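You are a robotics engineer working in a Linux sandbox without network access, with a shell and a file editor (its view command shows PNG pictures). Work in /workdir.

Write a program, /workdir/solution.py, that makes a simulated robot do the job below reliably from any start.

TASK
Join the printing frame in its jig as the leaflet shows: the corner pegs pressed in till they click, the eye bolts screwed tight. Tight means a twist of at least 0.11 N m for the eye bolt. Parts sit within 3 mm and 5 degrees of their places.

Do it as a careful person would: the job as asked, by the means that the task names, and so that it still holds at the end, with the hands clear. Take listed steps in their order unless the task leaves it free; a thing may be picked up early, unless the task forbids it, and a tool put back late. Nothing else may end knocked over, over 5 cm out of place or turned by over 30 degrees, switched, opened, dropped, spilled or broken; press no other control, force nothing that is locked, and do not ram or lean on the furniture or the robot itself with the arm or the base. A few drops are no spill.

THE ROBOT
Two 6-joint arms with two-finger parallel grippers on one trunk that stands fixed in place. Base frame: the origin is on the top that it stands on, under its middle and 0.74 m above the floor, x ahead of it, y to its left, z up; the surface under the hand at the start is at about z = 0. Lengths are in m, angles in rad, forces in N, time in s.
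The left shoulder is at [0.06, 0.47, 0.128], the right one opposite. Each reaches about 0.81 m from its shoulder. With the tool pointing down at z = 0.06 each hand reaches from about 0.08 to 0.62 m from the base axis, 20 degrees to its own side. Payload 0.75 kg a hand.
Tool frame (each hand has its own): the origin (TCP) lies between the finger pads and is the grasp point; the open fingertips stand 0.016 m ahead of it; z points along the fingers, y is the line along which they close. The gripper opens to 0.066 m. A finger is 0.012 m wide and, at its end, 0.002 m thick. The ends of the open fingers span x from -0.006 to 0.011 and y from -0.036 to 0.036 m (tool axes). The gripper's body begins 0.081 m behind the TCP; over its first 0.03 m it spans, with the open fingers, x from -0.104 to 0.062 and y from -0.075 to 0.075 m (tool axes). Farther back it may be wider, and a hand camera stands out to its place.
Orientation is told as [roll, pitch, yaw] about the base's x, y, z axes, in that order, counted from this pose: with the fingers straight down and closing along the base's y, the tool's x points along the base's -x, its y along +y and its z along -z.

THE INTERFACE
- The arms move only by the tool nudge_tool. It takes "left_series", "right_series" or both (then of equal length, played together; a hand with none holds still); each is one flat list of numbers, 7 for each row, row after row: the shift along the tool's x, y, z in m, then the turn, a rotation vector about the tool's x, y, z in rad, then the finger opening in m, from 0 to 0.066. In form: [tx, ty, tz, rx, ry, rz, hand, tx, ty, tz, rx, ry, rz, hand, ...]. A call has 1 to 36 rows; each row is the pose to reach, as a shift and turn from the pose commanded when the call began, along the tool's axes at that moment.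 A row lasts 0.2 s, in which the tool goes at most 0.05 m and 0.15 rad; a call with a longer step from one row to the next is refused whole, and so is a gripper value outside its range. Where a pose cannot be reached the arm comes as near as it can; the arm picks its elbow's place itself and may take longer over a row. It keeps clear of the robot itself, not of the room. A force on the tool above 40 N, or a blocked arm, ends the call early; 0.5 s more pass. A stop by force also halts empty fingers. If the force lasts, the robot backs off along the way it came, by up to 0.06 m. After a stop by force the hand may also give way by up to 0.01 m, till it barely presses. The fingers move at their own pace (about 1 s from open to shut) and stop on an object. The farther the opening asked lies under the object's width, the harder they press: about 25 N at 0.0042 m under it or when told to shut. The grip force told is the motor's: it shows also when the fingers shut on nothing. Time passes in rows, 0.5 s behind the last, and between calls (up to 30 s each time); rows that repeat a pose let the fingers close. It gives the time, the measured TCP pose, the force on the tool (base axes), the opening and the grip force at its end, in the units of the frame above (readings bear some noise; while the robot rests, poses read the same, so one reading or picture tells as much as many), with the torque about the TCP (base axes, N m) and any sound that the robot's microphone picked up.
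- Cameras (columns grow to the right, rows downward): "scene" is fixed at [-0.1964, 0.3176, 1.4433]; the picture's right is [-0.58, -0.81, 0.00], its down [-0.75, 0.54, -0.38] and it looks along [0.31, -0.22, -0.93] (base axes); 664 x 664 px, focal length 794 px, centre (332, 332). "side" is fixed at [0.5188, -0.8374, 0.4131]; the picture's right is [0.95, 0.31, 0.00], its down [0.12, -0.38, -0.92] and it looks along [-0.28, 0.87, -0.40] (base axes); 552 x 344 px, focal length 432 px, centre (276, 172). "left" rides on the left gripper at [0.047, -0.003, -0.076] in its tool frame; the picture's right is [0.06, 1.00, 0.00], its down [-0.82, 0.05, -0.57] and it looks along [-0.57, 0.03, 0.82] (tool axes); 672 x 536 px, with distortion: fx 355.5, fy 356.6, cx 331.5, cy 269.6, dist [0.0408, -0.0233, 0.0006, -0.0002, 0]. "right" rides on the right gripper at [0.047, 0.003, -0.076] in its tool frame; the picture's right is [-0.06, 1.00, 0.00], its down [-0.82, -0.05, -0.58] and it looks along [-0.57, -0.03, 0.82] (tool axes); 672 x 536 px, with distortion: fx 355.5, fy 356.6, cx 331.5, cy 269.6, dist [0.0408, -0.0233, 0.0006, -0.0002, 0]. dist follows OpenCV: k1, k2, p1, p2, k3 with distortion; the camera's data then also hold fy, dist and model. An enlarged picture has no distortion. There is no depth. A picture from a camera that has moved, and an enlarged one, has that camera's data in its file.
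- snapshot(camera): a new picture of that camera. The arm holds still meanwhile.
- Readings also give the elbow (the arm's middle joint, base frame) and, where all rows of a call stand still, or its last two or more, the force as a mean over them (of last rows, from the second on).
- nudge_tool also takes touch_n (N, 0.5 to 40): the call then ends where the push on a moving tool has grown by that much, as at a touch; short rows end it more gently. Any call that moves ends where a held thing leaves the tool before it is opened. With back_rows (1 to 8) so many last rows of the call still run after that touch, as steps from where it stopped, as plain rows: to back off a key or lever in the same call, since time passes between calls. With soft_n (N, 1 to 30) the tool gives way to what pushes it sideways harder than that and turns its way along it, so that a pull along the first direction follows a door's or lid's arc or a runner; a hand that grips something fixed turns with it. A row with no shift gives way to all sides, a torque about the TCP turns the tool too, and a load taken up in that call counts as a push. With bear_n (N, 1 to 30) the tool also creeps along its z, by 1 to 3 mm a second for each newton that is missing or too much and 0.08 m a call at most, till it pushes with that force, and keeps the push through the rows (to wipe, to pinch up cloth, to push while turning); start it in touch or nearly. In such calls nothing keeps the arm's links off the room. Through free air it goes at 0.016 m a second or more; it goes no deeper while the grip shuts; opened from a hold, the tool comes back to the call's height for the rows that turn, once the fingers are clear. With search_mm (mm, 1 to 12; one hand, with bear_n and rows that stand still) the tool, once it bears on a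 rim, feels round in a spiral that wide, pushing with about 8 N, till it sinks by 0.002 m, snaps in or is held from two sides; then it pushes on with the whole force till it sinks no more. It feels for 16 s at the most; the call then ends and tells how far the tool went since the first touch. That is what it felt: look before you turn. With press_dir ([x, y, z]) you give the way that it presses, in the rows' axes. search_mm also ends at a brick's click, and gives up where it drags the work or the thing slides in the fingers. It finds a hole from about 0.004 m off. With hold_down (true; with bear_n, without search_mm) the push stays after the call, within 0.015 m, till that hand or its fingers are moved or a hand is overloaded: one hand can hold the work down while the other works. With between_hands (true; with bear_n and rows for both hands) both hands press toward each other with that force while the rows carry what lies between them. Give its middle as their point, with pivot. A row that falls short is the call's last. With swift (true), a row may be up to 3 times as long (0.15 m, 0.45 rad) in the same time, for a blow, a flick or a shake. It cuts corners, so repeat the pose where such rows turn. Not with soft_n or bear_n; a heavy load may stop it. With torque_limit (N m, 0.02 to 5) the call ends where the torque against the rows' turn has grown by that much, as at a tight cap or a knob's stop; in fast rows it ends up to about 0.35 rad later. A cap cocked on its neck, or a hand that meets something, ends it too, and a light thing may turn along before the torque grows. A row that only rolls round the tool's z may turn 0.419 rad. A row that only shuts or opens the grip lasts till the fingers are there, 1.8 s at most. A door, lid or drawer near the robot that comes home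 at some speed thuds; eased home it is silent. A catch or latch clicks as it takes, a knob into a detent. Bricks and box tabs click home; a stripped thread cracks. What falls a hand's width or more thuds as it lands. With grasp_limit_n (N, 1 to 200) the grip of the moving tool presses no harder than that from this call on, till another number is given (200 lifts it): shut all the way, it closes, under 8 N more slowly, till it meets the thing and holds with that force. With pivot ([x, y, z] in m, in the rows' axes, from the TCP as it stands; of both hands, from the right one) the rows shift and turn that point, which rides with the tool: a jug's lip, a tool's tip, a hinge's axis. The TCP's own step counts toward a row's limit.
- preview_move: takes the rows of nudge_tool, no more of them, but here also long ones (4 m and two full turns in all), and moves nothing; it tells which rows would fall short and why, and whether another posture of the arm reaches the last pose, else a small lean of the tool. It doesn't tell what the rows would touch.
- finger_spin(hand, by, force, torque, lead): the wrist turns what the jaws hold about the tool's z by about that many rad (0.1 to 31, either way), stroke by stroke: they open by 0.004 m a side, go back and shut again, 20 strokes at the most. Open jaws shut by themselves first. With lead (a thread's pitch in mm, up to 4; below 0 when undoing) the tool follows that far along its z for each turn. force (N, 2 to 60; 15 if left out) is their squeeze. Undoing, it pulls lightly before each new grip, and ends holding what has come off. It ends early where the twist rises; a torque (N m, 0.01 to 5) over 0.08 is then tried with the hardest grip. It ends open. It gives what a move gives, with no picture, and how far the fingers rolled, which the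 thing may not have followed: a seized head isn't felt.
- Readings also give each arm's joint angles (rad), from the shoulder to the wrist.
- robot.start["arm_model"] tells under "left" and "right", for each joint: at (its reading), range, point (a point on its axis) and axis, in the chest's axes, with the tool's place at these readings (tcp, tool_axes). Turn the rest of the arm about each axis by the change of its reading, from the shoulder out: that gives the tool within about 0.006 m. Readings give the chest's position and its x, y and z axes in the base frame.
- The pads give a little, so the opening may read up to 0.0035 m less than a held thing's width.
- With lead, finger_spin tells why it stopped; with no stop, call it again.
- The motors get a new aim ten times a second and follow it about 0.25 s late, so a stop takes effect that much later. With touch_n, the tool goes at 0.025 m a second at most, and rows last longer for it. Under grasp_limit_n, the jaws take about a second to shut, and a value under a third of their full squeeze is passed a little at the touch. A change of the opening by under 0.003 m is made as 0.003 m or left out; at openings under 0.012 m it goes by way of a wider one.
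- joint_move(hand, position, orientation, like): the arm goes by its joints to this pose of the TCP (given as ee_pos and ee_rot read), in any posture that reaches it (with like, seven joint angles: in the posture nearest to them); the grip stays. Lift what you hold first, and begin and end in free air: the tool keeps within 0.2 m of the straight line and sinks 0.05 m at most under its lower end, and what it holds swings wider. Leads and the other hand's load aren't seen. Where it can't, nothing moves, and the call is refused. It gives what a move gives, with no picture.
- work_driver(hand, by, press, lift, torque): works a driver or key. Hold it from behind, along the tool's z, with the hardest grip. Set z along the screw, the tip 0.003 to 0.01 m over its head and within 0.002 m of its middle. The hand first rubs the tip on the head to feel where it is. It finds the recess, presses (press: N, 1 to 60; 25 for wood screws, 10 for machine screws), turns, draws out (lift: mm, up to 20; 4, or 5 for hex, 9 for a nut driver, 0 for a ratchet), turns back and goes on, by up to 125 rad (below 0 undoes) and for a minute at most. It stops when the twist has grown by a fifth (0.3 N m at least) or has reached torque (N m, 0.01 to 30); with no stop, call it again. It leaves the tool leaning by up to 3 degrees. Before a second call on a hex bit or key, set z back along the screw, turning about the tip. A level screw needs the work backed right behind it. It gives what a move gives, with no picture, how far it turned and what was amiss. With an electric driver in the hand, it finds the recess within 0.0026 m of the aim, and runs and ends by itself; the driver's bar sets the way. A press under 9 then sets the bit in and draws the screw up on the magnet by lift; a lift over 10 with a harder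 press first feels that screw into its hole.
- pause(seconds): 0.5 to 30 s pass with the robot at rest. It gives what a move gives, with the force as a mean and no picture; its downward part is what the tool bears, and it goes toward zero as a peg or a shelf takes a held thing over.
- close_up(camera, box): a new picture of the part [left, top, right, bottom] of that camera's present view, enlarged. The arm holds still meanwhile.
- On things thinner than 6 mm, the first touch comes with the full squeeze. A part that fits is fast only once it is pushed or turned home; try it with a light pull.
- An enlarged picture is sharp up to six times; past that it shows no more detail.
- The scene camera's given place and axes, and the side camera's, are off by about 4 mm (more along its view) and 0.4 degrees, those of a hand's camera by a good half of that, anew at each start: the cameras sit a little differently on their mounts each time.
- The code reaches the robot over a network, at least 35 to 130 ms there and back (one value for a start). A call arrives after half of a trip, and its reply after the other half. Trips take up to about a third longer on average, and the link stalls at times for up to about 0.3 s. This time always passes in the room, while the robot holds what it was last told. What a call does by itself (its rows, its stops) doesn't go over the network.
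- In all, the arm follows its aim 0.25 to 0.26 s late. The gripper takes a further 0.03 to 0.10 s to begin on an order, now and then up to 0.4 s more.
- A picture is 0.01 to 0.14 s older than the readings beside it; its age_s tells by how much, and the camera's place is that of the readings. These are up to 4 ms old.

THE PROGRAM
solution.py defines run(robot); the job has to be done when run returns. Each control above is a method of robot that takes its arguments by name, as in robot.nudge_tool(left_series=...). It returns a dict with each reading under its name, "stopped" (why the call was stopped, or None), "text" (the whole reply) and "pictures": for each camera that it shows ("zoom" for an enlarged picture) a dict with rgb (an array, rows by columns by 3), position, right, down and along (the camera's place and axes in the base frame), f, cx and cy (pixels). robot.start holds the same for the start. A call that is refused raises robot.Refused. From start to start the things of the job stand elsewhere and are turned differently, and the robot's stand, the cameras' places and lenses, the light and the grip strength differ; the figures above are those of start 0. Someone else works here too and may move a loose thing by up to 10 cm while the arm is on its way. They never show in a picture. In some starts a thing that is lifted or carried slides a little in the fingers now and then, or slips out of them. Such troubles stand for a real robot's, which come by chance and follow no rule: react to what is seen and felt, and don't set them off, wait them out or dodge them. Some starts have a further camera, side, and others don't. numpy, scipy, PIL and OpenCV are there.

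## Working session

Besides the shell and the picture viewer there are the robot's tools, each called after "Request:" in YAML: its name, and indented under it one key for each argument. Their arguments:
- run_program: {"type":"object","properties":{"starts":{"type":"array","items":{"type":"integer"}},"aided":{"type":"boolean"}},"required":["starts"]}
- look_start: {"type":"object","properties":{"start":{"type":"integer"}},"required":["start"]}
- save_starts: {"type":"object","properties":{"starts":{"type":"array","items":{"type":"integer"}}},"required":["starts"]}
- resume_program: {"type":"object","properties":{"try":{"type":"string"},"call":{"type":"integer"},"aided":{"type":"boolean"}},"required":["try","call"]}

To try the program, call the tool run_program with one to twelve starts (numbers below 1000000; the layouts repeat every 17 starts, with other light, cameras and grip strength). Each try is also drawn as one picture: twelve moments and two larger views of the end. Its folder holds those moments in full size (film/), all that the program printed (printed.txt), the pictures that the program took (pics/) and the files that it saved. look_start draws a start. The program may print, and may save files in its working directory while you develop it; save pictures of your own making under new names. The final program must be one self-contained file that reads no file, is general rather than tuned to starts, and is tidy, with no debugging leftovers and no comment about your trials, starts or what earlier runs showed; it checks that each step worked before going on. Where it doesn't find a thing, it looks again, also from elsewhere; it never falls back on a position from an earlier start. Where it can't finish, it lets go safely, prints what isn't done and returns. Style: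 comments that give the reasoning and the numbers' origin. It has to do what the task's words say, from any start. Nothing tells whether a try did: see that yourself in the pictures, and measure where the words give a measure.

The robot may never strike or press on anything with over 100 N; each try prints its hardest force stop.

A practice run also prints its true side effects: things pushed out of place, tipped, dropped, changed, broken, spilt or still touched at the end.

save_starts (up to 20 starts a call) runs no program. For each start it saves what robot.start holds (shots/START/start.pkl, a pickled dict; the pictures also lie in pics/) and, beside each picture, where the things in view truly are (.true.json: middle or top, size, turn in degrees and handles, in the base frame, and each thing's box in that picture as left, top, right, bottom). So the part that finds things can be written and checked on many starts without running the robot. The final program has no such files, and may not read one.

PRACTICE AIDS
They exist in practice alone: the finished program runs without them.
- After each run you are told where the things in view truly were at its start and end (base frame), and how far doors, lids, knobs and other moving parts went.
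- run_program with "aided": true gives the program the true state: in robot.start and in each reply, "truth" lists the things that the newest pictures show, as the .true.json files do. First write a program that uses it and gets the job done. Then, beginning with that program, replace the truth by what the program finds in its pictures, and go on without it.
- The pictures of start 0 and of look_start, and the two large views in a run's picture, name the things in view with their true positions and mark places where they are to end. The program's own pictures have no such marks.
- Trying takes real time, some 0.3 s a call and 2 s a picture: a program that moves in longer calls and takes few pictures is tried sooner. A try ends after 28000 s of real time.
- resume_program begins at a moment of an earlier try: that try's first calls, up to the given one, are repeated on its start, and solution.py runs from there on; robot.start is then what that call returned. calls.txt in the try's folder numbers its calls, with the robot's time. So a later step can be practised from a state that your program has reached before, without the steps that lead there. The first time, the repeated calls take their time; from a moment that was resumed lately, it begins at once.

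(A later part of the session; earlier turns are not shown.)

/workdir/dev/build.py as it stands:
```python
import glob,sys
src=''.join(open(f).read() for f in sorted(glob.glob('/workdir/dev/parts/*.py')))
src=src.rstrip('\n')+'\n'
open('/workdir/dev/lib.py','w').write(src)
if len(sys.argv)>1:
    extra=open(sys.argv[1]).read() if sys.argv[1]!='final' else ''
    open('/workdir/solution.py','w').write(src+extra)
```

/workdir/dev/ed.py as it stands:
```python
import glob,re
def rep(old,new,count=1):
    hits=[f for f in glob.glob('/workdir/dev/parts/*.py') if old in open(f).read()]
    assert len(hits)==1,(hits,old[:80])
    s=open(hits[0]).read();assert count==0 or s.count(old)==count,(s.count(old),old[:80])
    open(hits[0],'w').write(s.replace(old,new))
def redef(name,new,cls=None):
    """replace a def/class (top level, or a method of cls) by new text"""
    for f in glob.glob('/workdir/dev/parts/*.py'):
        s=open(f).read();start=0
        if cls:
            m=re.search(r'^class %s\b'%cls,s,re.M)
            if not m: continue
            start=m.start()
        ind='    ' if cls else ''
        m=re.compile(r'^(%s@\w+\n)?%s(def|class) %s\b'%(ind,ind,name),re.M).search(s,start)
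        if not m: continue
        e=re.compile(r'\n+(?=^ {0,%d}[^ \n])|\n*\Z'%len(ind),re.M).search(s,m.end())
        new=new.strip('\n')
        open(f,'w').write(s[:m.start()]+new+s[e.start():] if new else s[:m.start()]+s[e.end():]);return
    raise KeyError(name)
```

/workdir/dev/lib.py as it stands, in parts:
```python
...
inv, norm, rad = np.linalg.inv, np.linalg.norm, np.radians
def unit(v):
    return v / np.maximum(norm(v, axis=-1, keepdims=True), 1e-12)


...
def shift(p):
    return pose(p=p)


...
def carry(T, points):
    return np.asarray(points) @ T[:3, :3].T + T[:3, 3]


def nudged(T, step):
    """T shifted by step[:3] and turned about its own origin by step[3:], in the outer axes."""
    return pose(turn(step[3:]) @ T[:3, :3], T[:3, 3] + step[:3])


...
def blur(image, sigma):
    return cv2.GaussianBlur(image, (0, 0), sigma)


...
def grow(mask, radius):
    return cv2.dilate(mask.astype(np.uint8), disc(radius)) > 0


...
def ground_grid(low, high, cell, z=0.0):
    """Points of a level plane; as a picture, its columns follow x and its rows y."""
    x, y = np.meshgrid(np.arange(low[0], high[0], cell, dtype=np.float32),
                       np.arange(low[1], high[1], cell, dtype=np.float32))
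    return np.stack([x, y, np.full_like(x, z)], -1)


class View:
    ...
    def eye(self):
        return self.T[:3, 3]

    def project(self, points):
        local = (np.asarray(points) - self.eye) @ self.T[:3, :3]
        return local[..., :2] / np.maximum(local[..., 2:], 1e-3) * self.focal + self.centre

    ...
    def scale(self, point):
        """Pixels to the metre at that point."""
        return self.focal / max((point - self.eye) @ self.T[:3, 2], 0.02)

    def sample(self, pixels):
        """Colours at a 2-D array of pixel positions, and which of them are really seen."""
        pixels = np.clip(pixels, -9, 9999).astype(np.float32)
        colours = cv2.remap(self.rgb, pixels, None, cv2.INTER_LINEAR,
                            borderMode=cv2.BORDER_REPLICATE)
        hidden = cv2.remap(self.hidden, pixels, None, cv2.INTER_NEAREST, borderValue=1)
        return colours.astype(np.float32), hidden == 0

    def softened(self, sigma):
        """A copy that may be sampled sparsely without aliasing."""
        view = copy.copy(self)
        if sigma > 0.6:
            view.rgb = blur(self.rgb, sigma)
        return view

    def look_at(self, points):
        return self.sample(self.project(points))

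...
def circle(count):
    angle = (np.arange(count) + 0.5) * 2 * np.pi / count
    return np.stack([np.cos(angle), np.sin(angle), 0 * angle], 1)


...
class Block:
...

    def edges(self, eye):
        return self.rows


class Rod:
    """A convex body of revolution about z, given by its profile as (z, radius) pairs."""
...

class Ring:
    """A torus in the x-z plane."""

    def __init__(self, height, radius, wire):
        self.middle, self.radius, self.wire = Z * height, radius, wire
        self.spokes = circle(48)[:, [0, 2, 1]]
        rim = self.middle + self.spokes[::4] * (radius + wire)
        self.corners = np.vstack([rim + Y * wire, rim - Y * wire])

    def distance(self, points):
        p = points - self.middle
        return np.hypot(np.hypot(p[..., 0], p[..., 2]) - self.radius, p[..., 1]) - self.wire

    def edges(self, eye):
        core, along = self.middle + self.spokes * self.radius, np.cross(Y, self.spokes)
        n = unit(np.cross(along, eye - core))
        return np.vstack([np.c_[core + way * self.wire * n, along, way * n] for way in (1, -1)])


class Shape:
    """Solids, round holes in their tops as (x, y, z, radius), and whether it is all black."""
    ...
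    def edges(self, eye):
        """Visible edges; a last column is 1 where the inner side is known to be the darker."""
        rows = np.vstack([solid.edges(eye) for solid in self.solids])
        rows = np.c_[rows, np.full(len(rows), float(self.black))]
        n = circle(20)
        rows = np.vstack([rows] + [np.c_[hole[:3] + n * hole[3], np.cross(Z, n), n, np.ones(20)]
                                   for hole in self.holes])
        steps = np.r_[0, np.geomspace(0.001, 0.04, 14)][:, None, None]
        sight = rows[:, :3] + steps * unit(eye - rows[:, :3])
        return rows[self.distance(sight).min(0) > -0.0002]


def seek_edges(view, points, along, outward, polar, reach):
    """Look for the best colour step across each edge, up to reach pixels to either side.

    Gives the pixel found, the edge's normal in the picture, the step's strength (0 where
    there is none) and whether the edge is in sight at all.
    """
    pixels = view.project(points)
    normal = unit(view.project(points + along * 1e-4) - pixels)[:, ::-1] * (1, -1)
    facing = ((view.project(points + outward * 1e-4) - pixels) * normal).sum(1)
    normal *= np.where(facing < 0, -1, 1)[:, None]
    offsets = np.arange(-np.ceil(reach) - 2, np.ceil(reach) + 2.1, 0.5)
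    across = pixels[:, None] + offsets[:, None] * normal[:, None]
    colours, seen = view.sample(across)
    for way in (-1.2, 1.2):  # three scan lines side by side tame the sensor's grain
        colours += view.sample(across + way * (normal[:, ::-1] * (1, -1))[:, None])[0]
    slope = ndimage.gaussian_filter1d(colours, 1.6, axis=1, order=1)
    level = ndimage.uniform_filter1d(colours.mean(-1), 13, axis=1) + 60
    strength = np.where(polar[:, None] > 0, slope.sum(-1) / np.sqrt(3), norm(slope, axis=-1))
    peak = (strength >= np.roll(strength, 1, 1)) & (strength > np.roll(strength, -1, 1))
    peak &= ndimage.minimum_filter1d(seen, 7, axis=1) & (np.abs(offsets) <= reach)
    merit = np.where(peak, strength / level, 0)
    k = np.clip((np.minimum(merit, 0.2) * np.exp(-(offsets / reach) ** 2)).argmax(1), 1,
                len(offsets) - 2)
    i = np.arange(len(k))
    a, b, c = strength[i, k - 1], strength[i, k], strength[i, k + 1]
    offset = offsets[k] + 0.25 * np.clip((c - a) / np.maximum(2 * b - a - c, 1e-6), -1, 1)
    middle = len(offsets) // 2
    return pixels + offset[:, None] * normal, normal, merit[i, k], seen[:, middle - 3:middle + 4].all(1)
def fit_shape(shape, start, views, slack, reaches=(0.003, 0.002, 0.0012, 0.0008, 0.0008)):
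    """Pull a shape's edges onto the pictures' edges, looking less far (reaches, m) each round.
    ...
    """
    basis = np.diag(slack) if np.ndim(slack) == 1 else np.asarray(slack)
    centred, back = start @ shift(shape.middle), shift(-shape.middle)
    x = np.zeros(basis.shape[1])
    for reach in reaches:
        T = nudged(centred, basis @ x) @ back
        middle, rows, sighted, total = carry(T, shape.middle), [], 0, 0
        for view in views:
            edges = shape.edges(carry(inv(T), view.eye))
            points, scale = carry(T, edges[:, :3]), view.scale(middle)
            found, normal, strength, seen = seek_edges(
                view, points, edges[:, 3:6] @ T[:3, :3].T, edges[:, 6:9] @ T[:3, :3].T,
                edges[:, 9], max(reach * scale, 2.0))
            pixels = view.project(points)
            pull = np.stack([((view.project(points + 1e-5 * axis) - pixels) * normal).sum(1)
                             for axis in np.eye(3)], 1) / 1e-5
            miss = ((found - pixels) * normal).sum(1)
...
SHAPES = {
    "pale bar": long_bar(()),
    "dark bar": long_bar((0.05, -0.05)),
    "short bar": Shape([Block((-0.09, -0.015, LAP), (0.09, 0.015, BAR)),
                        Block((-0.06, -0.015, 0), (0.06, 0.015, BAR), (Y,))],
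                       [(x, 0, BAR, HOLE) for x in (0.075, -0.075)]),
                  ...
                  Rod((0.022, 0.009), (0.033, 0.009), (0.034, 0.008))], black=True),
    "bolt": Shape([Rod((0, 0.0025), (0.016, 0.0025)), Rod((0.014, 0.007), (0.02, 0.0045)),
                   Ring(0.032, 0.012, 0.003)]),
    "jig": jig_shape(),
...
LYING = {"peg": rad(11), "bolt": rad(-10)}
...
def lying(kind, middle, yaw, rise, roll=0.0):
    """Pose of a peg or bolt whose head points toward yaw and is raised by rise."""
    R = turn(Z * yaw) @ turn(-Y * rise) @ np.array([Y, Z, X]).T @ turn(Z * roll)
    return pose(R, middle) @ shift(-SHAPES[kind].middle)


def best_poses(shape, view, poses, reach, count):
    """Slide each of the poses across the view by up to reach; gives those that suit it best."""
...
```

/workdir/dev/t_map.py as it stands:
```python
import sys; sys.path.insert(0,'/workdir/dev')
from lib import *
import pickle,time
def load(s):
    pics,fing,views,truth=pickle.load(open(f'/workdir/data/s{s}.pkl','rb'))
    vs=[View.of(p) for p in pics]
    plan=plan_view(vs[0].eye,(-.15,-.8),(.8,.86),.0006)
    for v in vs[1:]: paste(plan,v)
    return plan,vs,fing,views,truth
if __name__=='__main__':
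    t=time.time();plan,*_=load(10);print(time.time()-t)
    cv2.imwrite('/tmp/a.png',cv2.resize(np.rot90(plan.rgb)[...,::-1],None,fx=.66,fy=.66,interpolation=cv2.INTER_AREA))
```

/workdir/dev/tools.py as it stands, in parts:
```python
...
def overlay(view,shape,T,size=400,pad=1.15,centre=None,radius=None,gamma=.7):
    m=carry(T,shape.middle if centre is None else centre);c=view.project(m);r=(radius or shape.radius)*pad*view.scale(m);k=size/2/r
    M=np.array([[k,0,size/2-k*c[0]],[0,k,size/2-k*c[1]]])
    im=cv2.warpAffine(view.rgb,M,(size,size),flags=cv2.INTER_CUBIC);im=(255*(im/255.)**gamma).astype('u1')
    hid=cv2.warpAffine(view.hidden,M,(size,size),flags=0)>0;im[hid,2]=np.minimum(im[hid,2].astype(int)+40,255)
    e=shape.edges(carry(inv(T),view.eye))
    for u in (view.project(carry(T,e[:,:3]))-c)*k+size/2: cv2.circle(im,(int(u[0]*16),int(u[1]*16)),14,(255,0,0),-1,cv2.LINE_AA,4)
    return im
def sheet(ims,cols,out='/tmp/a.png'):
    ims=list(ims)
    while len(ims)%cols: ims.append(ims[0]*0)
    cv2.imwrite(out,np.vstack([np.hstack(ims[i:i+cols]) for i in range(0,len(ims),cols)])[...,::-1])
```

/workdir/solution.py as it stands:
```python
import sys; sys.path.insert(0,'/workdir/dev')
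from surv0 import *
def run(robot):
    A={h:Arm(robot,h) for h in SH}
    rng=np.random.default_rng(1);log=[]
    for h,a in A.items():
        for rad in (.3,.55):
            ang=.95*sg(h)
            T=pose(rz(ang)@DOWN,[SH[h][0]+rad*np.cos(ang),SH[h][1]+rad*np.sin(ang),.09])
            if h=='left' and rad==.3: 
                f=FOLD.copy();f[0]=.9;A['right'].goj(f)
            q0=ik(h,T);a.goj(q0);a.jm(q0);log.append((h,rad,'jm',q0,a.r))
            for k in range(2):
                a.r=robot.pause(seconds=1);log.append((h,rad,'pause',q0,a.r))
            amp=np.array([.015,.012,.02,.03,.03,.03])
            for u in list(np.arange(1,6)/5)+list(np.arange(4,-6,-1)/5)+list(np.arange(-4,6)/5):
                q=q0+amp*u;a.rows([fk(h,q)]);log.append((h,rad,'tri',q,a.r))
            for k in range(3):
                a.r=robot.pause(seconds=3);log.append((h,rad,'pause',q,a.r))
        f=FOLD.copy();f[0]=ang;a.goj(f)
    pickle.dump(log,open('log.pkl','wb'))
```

View /tmp/a.png

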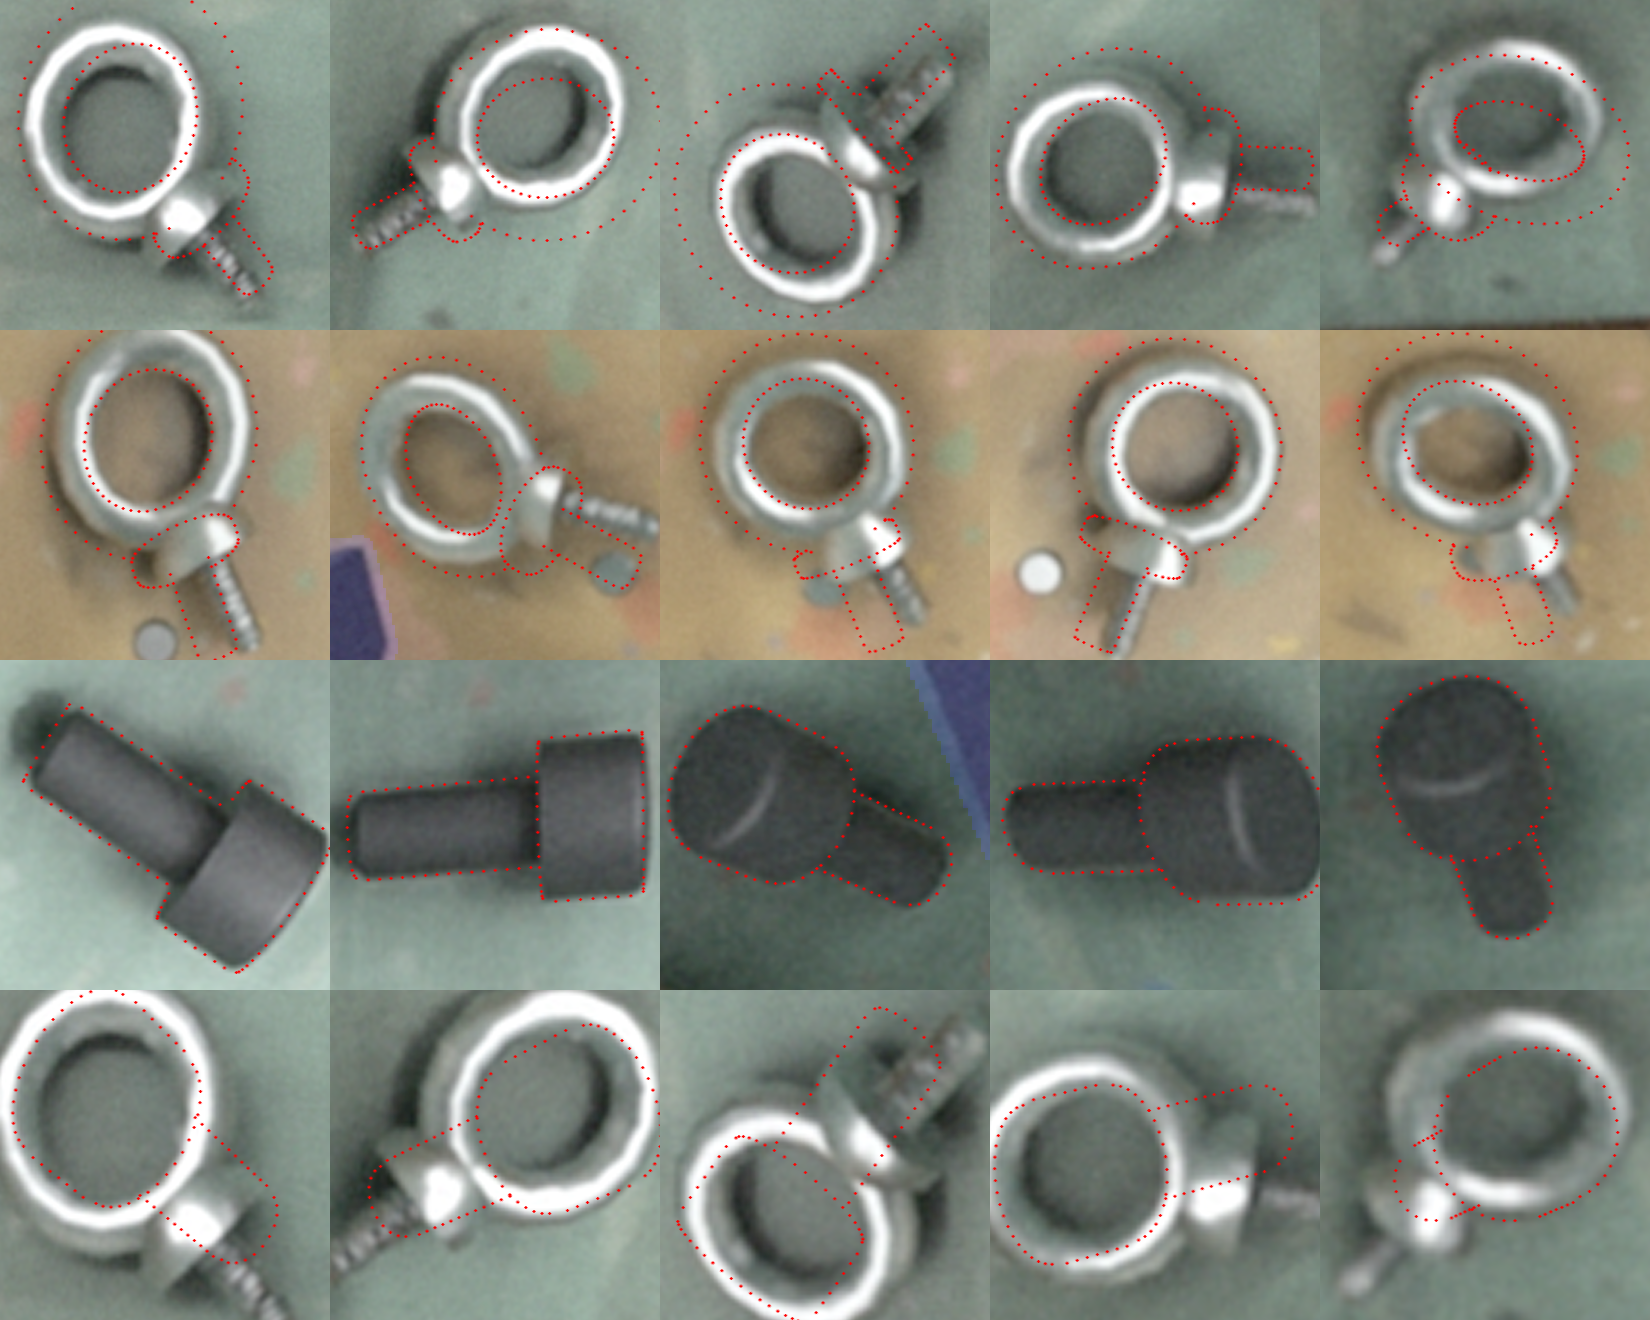

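```bash
cd /workdir/dev; cat > /tmp/e.py <<'E'
from ed import *
rep('''    def edges(self, eye):
        """Visible edges; a last column is 1 where the inner side is known to be the darker."""
''','''    def visible(self, rows, eye):
        steps = np.r_[0, np.geomspace(0.001, 0.04, 14)][:, None, None]
        sight = rows[:, :3] + steps * unit(eye - rows[:, :3])
        return rows[self.distance(sight).min(0) > -0.0002]

    def edges(self, eye, up):
        """Visible edges; a last column is 1 where the inner side is known to be the darker."""
''')
rep('''                                   for hole in self.holes])
        steps = np.r_[0, np.geomspace(0.001, 0.04, 14)][:, None, None]
        sight = rows[:, :3] + steps * unit(eye - rows[:, :3])
        return rows[self.distance(sight).min(0) > -0.0002]
''','''                                   for hole in self.holes])
        return self.visible(rows, eye)


class EyeBolt(Shape):
    """Polished steel mirrors the bench at its outline, which so fades. What shows is the
    ceiling light's glint, a bright stripe along the eye, the collar and the shank."""
    SHANK, EYE, RING, WIRE = 0.013, 0.031, 0.0112, 0.0029
    GLARE = rad(38)  # the light fills a cone this wide about the vertical

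    def __init__(self):
        ring = Ring(self.EYE, self.RING, self.WIRE)
        super().__init__([Rod((0, 0.0025), (0.015, 0.0025)),
                          Rod((self.SHANK, 0.007), (0.0185, 0.0045)), ring])
        spokes, stem = circle(48)[:, [0, 2, 1]], np.arange(0.001, 0.018, 0.0008)
        self.core = np.vstack([ring.middle + spokes * ring.radius, np.outer(stem, Z)])
        self.along = np.vstack([np.cross(Y, spokes), np.tile(Z, (len(stem), 1))])
        self.wire = np.r_[[ring.wire] * 48,
                          np.interp(stem, self.solids[1].z, self.solids[1].r, left=0.0025)]

    def edges(self, eye, up):
        sight = unit(eye - self.core)
        a, b = (sight * self.along).sum(1), self.along @ up
        mirror = unit(unit(sight - a[:, None] * self.along) + unit(up - b[:, None] * self.along))
        cosine = (np.cos(self.GLARE) + a * b) / np.sqrt((1 - a * a) * (1 - b * b) + 1e-9)
        half, across = np.arccos(np.clip(cosine, -1, 1))[:, None] / 2, np.cross(self.along, mirror)
        rows = []
        for way in (1, -1):
            normal = np.cos(half) * mirror + way * np.sin(half) * across
            rows.append(np.c_[self.core + self.wire[:, None] * normal, self.along, -way * across,
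                              np.ones(len(a))][np.abs(cosine) < 0.97])
        return self.visible(np.vstack(rows), eye)
''')
redef('Ring','''
class Ring:
    """A torus in the x-z plane."""

    def __init__(self, height, radius, wire):
        self.middle, self.radius, self.wire = Z * height, radius, wire
        rim = self.middle + circle(12)[:, [0, 2, 1]] * (radius + wire)
        self.corners = np.vstack([rim + Y * wire, rim - Y * wire])

    def distance(self, points):
        p = points - self.middle
        return np.hypot(np.hypot(p[..., 0], p[..., 2]) - self.radius, p[..., 1]) - self.wire
''')
rep('''Shape([Rod((0, 0.0025), (0.016, 0.0025)), Rod((0.014, 0.007), (0.02, 0.0045)),
                   Ring(0.032, 0.012, 0.003)]),''','EyeBolt(),')
rep('shape.edges(carry(inv(T), view.eye))','shape.edges(carry(inv(T), view.eye), T[2, :3])',0) if 0 else None
import glob
for f in glob.glob('parts/*.py')+['tools.py']:
    s=open(f).read().replace('shape.edges(carry(inv(T), view.eye))','shape.edges(carry(inv(T), view.eye), T[2, :3])').replace('shape.edges(carry(inv(T),view.eye))','shape.edges(carry(inv(T),view.eye),T[2,:3])');open(f,'w').write(s)
rep('''    def edges(self, eye):
        lines =''','''    def edges(self, eye, up):
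        lines =''')
E
./py /tmp/e.py; ./py build.py; cat > t_glint.py <<'E'
from tools import *
np.set_printoptions(suppress=True,precision=2,linewidth=170)
C=pickle.load(open('/workdir/data/crops.pkl','rb'));ims=[];sh=SHAPES['bolt'];G=[]
for s,k,T,vs in C:
    if k!='bolt': continue
    m=carry(T,sh.middle);m[2]=.008+.012*(m[2]>.015)
    c=[fit_shape(sh,T,vs,np.array([.003,.003,.003,.2,.2,.2])) for T in best_poses(sh,vs[0],[lying(k,m,y,LYING[k]) for y in rad(np.arange(0,360,10))],.012,3)]
    T,met,_=max(c,key=lambda c:c[1]);print(s,round(met,2),carry(T,Z*sh.EYE)*1e3,np.degrees(np.arcsin(T[2,[2,0]])))
    if met>.6: G.append((s,T,vs));ims+=[overlay(v,sh,T,270,1.0,gamma=1) for v in vs[:2]]
pickle.dump(G,open('/workdir/data/bolts.pkl','wb'));sheet(ims,6)
E
time ./py t_glint.py
```

```text
0 0.73 [248.48 330.04   5.3 ] [-9.59  0.5 ]
0 0.21 [328.48 228.7   12.54] [-8.86  1.3 ]
1 0.64 [286.76 -81.87  17.15] [-8.96  0.38]
2 0.53 [382.01 194.76   5.22] [-4.62  7.31]
3 0.66 [346.06 -30.94  16.92] [-8.56 -1.43]
5 0.4 [211.46 187.8    5.24] [-6.44 -9.61]
8 0.36 [339.87  93.06  19.6 ] [-13.56   3.55]
8 0.2 [ 256.52 -110.04   16.5 ] [-13.01   3.73]
10 0.65 [197.74 173.16   5.49] [-10.03   5.04]
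11 0.56 [327.46  61.    17.55] [-7.73 -0.34]
12 0.35 [240.62 154.64  13.94] [-10.17  -3.17]
13 0.31 [375.22 210.46  -0.07] [-2.2  -1.49]
13 0.27 [355.42 204.23  24.26] [-2.18  8.55]
real	0m2.683s
user	0m2.392s
sys	0m0.146s
```

View /tmp/a.png

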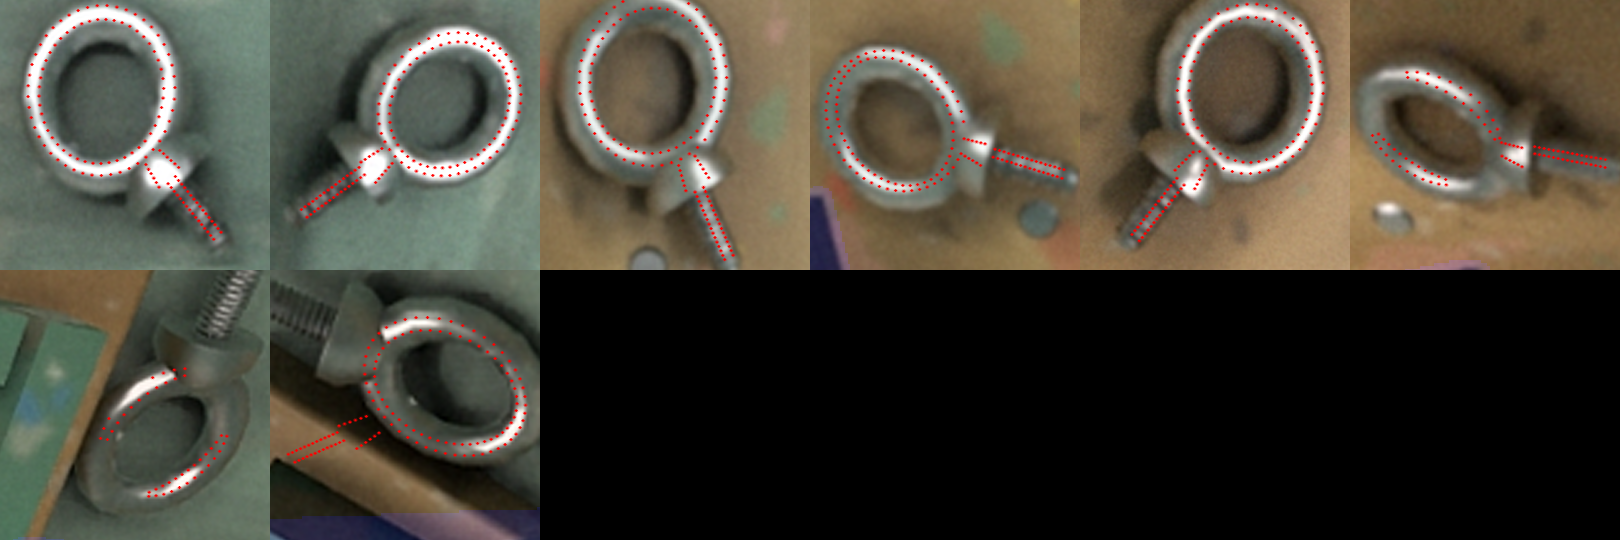

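```bash
cd /workdir/dev; cat > /tmp/e.py <<'E'
from ed import *
import glob
for f in glob.glob('parts/*.py')+['tools.py']:
    s=open(f).read().replace('view.eye), T[2, :3])','view.eye))').replace('view.eye),T[2,:3])','view.eye))').replace('def edges(self, eye, up)','def edges(self, eye)');open(f,'w').write(s)
redef('visible','','Shape')
rep('''        return self.visible(rows, eye)
''','''        steps = np.r_[0, np.geomspace(0.001, 0.04, 14)][:, None, None]
        sight = rows[:, :3] + steps * unit(eye - rows[:, :3])
        return rows[self.distance(sight).min(0) > -0.0002]
''')
redef('EyeBolt','''
class Cutout(View):
    """The part of a view round a point, at half a millimetre to the pixel.

    Its pattern is what stands out from a 14 mm median, which keeps wire and shank but takes
    away the ground and the straight edges of bigger things.
    """
    CELL = 0.0005

    def __init__(self, view, middle, radius):
        zoom, half = view.scale(middle) * self.CELL, int(radius / self.CELL)
        pixels = view.project(middle) + ground_grid((-half, -half), (half, half), 1)[..., :2] * zoom
        colours, self.seen = view.softened(0.4 * zoom).sample(pixels)
        super().__init__(colours, view.focal / zoom, (view.centre - pixels[0, 0]) / zoom, view.T)
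        # Hidden pixels become black and white in turn, which leaves a median alone.
        chequer = np.indices(colours.shape)[:2].sum(0) % 2 * 255
        ground = cv2.medianBlur(np.where(self.seen[..., None], colours, chequer).astype(np.uint8), 29)
        r, g, b = np.moveaxis(np.log((colours + 8) / (ground + 8.0)), -1, 0)
        pattern = np.stack([(r + g + b) / 3, 1.5 * (r - g), (r + g) / 2 - b], -1)
        self.pattern = np.tanh(pattern / 0.3).astype(np.float32) * self.seen[..., None]


def revolved(profile, spacing=0.0004):
    """Rows of [point, normal times area] all over a body of revolution about z."""
    rows = []
    for a, b in zip(np.array(profile), np.array(profile)[1:]):
        steps = int(np.ceil(norm(b - a) / spacing))
        for z, r in a + np.outer(np.arange(steps) + 0.5, b - a) / steps:
            n = circle(int(np.ceil(2 * np.pi * r / spacing)))
            dz, dr = (b - a) / steps * 2 * np.pi * r / len(n)
            rows.append(np.c_[n * r + Z * z, n * dz - Z * dr])
    return np.vstack(rows)


class EyeBolt(Shape):
    """Polished steel mirrors the bench, so its outline fades and its glints pose as edges.
    It is therefore drawn whole, in a few kinds of shading, and their best blend is compared
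    with the picture."""
    SHANK, EYE, RING, WIRE = 0.014, 0.032, 0.0112, 0.0028

    def __init__(self, rs=0.0025, rc=0.007, rt=0.0045, hc=0.005):
        shank = [(0, 0), (0, rs), (self.SHANK, rs)]
        collar = [(self.SHANK, rc), (self.SHANK + hc, rt)]
        super().__init__([Rod(*shank[1:]), Rod(*collar), Ring(self.EYE, self.RING, self.WIRE)])
        wire = np.tile(circle(24)[:, 1::-1], (2, 1))[:25] * self.WIRE + (0, self.RING)
        ring = revolved(wire)[:, [0, 2, 1, 3, 5, 4]] + np.r_[Z * self.EYE, 0, 0, 0]
        skin = np.vstack([revolved(shank + collar + [(collar[1][0], 0)]), ring])
        self.skin = skin[self.distance(skin[:, :3]) > -0.0002]

    def shadings(self, T, cutout, soft):
        """Pictures of it: plain, shank alone, sky over ground, the lamp's glint (also moved
        either way), and the shadow round it."""
        points, area = carry(T, self.skin[:, :3]), self.skin[:, 3:] @ T[:3, :3].T
        sight, size = unit(cutout.eye - carry(T, self.middle)), len(cutout.seen)
        front = area @ sight > 0
        points, area, shank = points[front], area[front], self.skin[front, 2] < self.SHANK - 1e-4
        u, v = np.clip(np.round(cutout.project(points) * 2 + 0.5), 0, 2 * size - 1).astype(int).T
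        at, near = v // 2 * size + u // 2, points @ sight
        nearest = np.full(size * size, -9.0)
        np.maximum.at(nearest, at, near)
        cover = area @ sight / cutout.CELL ** 2 * (near > nearest[at] - 0.003)
        normal = unit(area)
        mirrored = 2 * (normal @ sight)[:, None] * normal - sight
        glint = (1 - 0.5 * shank) / (1 + np.exp((0.8 - mirrored @ self.LAMP) / 0.06))
        kinds = [1, shank, mirrored[:, 2], glint, glint * mirrored[:, 0], glint * mirrored[:, 1]]
        layers = np.stack([np.bincount(at, cover * kind, size * size) for kind in kinds], -1)
        layers = blur(layers.reshape(size, size, -1).astype(np.float32), soft)
        shadow = blur(layers[..., 0], 4) * (1 - layers[..., 0])
        return np.dstack([layers, shadow]) * cutout.seen[..., None]
    LAMP = Z

    def search(self, view, poses, reach, count):
        """Slide each of the poses across the view by up to reach; gives those that suit it best."""
        cutout = Cutout(view, carry(poses[0], Z * self.EYE), self.EYE + 0.003 + reach)
        n, ranked = int(reach / cutout.CELL), []
        pattern = cv2.split(blur(cutout.pattern, 1.5)[::2, ::2])
        for T in poses:
            layers = self.shadings(T, cutout, 2)[n:-n:2, n:-n:2]
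            table = layers.reshape(-1, layers.shape[2])
            whiten = inv(np.linalg.cholesky(table.T @ table + np.eye(table.shape[1]))).T
            score = sum(cv2.matchTemplate(channel, layer, cv2.TM_CCORR) ** 2 for channel in pattern
                        for layer in cv2.split((layers @ whiten).astype(np.float32)))
            _, best, _, at = cv2.minMaxLoc(score)
            ranked.append((best, shift(view.T[:3, :2] @ (2 * np.array(at) - n) * cutout.CELL) @ T))
        return [T for _, T in sorted(ranked, key=lambda entry: -entry[0])[:count]]

    def fit(self, start, views, slack):
        """As Shape.fit; its merit is the share of the pattern near the bolt that it explains."""
        basis = np.diag(slack) if np.ndim(slack) == 1 else np.asarray(slack)
        centred, back = start @ shift(self.middle), shift(-self.middle)
        cutouts = [Cutout(view, centred[:3, 3], self.radius + 0.006) for view in views]
        x = np.zeros(basis.shape[1])
        probes = np.diag(0.0004 / norm(basis.T * (1, 1, 1, 0.015, 0.015, 0.015), axis=1))
        for soft in (3, 3, 2, 2, 1.5, 1.2, 1.2):
            information, pull, left, total = np.eye(len(x)), -x, 0, 1e-9
            for cutout in cutouts:
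                drawn = [self.shadings(nudged(centred, basis @ (x + step)) @ back, cutout, soft)
                         for step in (0 * x, *probes, *-probes)]
                near = grow(drawn[0][..., 0] > 0.2, 6) & cutout.seen
                layers, pattern = drawn[0][near], blur(cutout.pattern, soft - 0.5)[near]
                solve = np.linalg.solve(layers.T @ layers + 2 * np.eye(layers.shape[1]), layers.T)
                blend = solve @ pattern
                miss = pattern - layers @ blend
                J = np.stack([(a[near] - b[near]) @ blend / (2 * size) for a, b, size
                              in zip(drawn[1:], drawn[1 + len(x):], probes.diagonal())])
                J = (J - 0.7 * layers @ (solve @ J)).reshape(len(x), -1)
                # The pattern is good to 0.2, and some 25 neighbouring pixels share their errors.
                w = 1 / (1 + (miss.ravel() / 0.3) ** 2) / (25 * 0.2 ** 2)
                information, pull = information + J * w @ J.T, pull + J * w @ miss.ravel()
                left, total = left + (miss ** 2).sum(), total + (pattern ** 2).sum() + 0.01 * len(miss)
            x += np.linalg.solve(information, pull)
        T = nudged(centred, basis @ x) @ back
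        return T, 1 - left / total - 0.01 * 0, np.mean([c.look_at(carry(T, self.skin[None, ::40, :3]))[1] for c in cutouts])
''')
rep("left, total = left + (miss ** 2).sum(), total + (pattern ** 2).sum() + 0.01 * len(miss)","left, total = left + (miss ** 2 + 0.003).sum(), total + (pattern ** 2 + 0.003).sum()")
rep(" - 0.01 * 0,",",")
s=open('tools.py').read().replace("    e=shape.edges(carry(inv(T),view.eye))\n","    if hasattr(shape,'skin'): e=shape.skin[abs((unit(shape.skin[:,3:])*unit(carry(inv(T),view.eye)-shape.skin[:,:3])).sum(1))<.13][::3]\n    else: e=shape.edges(carry(inv(T),view.eye))\n");open('tools.py','w').write(s)
E
./py /tmp/e.py; ./py build.py; cat > t_glint.py <<'E'
from tools import *
np.set_printoptions(suppress=True,precision=2,linewidth=170)
C=pickle.load(open('/workdir/data/crops.pkl','rb'));ims=[];sh=SHAPES['bolt'];G=[];print(len(sh.skin))
for s,k,T,vs in C:
    if k!='bolt': continue
    m=carry(T,Z*.032);m[2]=.0066+.012*(carry(T,sh.middle)[2]>.015);t0=time.time()
    c=sh.search(vs[0],[lying(k,m,y,LYING[k])@shift(sh.middle-Z*sh.EYE) for y in rad(np.arange(0,360,12))],.012,1);t1=time.time()
    T,met,_=sh.fit(c[0],vs,np.array([.003,.003,.003,.2,.2,.2]));print(s,round(met,2),carry(T,Z*sh.EYE)*1e3,np.degrees(np.arcsin(T[2,[2,0]])),'%.1f %.1f'%(t1-t0,time.time()-t1))
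    if met>.35: G.append((s,T,vs));ims+=[overlay(v,sh,T,270,1.0,gamma=1) for v in vs[:2]]
pickle.dump(G,open('/workdir/data/bolts.pkl','wb'));sheet(ims,6)
E
time ./py t_glint.py
```

```text
12210
0 0.68 [249.37 330.34   5.75] [-7.38  0.12] 0.9 1.2
0 0.21 [323.86 226.48  18.75] [-8.31 -9.58] 0.5 1.0
1 0.69 [287.43 -81.04  18.16] [-9.51 -0.08] 0.8 1.5
2 0.64 [382.28 195.67   6.04] [-9.34  1.19] 0.8 0.8
3 0.61 [346.71 -30.17  17.44] [-7.74  2.71] 0.5 1.2
5 0.23 [211.52 187.03   5.42] [-3.23 -7.55] 0.4 0.6
8 0.64 [338.81  95.08  17.51] [-9.63 -0.36] 0.4 0.8
8 0.18 [ 253.6  -108.57   19.05] [-3.84  1.57] 0.4 0.9
10 0.36 [198.31 173.47   5.07] [-8.02  8.88] 0.4 0.5
11 0.69 [328.42  62.1   18.23] [-8.1   0.56] 0.4 0.8
12 0.54 [241.43 154.33  17.9 ] [-9.25  0.98] 0.4 0.5
13 0.59 [371.99 212.11   6.16] [-9.84  1.63] 0.4 0.5
13 0.12 [348.04 188.97  24.12] [-15.57  -1.86] 0.5 0.6
real	0m18.660s
user	0m15.062s
sys	0m0.247s
```

View /tmp/a.png

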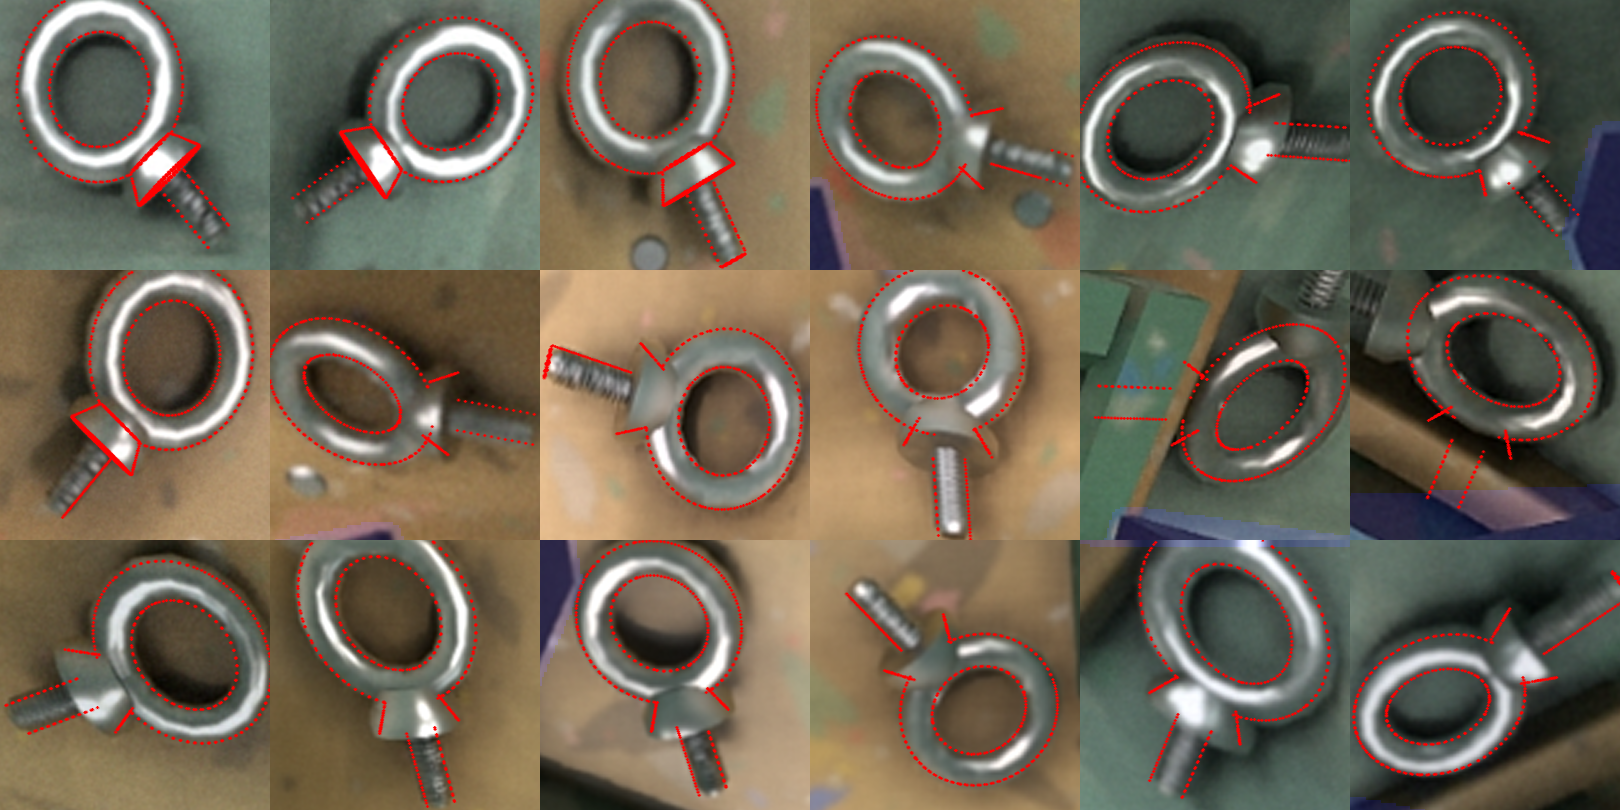

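```bash
cd /workdir/dev
cat > /tmp/v.py <<'E'
from tools import *
np.set_printoptions(suppress=True,precision=2,linewidth=170)
G=[g for g in pickle.load(open('/workdir/data/bolts.pkl','rb')) if g[0]!=10]
CS=[[Cutout(v,carry(T,Z*.023),.032) for v in vs[:3]] for s,T,vs in G]
sh0=SHAPES['bolt']
NE=[[grow(sh0.shadings(T,c,1.2)[...,0]>.2,9)&c.seen for c in cs] for (s,T,vs),cs in zip(G,CS)]
def mk(p):
    p=p*1e-3;EyeBolt.SHANK=p[0];EyeBolt.EYE=p[0]+p[1];EyeBolt.RING=p[2];EyeBolt.WIRE=p[3];EyeBolt.LAMP=unit(np.r_[p[8:10]*200,1]);return EyeBolt(*p[4:8])
def sc(p):
    sh=mk(p);r=[]
    for E,cs,ns in zip(Es,CS,NE):
        for c,n in zip(cs,ns):
            L=sh.shadings(E@shift(-Z*sh.EYE),c,1.2)[n];P=blur(c.pattern,.7)[n];m=P-L@np.linalg.solve(L.T@L+2*np.eye(7),L.T@P);r.append(1-(m**2).sum()/(P**2).sum())
    return np.mean(r)
Es=[T@shift(Z*.032) for s,T,vs in G]
p=np.array([14,18,11.2,2.8,2.5,7,4.5,5,0,0]);
for st in (.6,.6,.3,.3):
    b=sc(p)
    for i in range(len(p)):
        for d in(st,-st):
            q=p.copy();q[i]+=d*(.4 if i in(2,3,4) else 1);v=sc(q)
            if v>b: b=v;p=q;break
    sh=mk(p);Es=[sh.fit(E@shift(-Z*sh.EYE),g[2],np.array([.003,.003,.003,.2,.2,.2]))[0]@shift(Z*sh.EYE) for E,g in zip(Es,G)]
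    print(p,round(b,3),np.array([E[2,3]%.012 for E in Es])*1e3,np.degrees([np.arcsin(E[2,2]) for E in Es]),flush=True)
E
timeout 500 ./py /tmp/v.py
```

```text
[13.4  18.   11.2   3.04  2.5   7.    5.1   5.    0.    0.6 ] 0.645 [5.37 5.88 5.48 5.37 5.32 5.95 5.72 6.01] [ -6.84  -9.7   -9.7   -7.84  -9.76  -7.93  -9.55 -10.26]
[13.4  18.   11.2   3.28  2.5   7.    5.7   5.6   0.    1.2 ] 0.661 [5.1  5.66 5.11 5.27 5.17 5.71 5.51 5.71] [ -7.53  -9.64 -10.18  -8.25 -10.05  -8.24  -9.93 -10.3 ]
[13.7  18.3  11.2   3.4   2.38  7.3   6.    5.9   0.    1.5 ] 0.671 [4.95 5.51 4.96 5.18 5.01 5.55 5.33 5.5 ] [ -8.07  -9.81 -10.26  -8.58 -10.5   -8.65 -10.27 -10.16]
[13.4  18.3  11.2   3.52  2.5   7.6   6.3   6.2   0.    1.2 ] 0.679 [4.84 5.36 4.85 5.16 4.95 5.42 5.3  5.38] [ -7.96  -9.64 -10.    -8.46 -10.28  -8.29 -10.23 -10.22]
```

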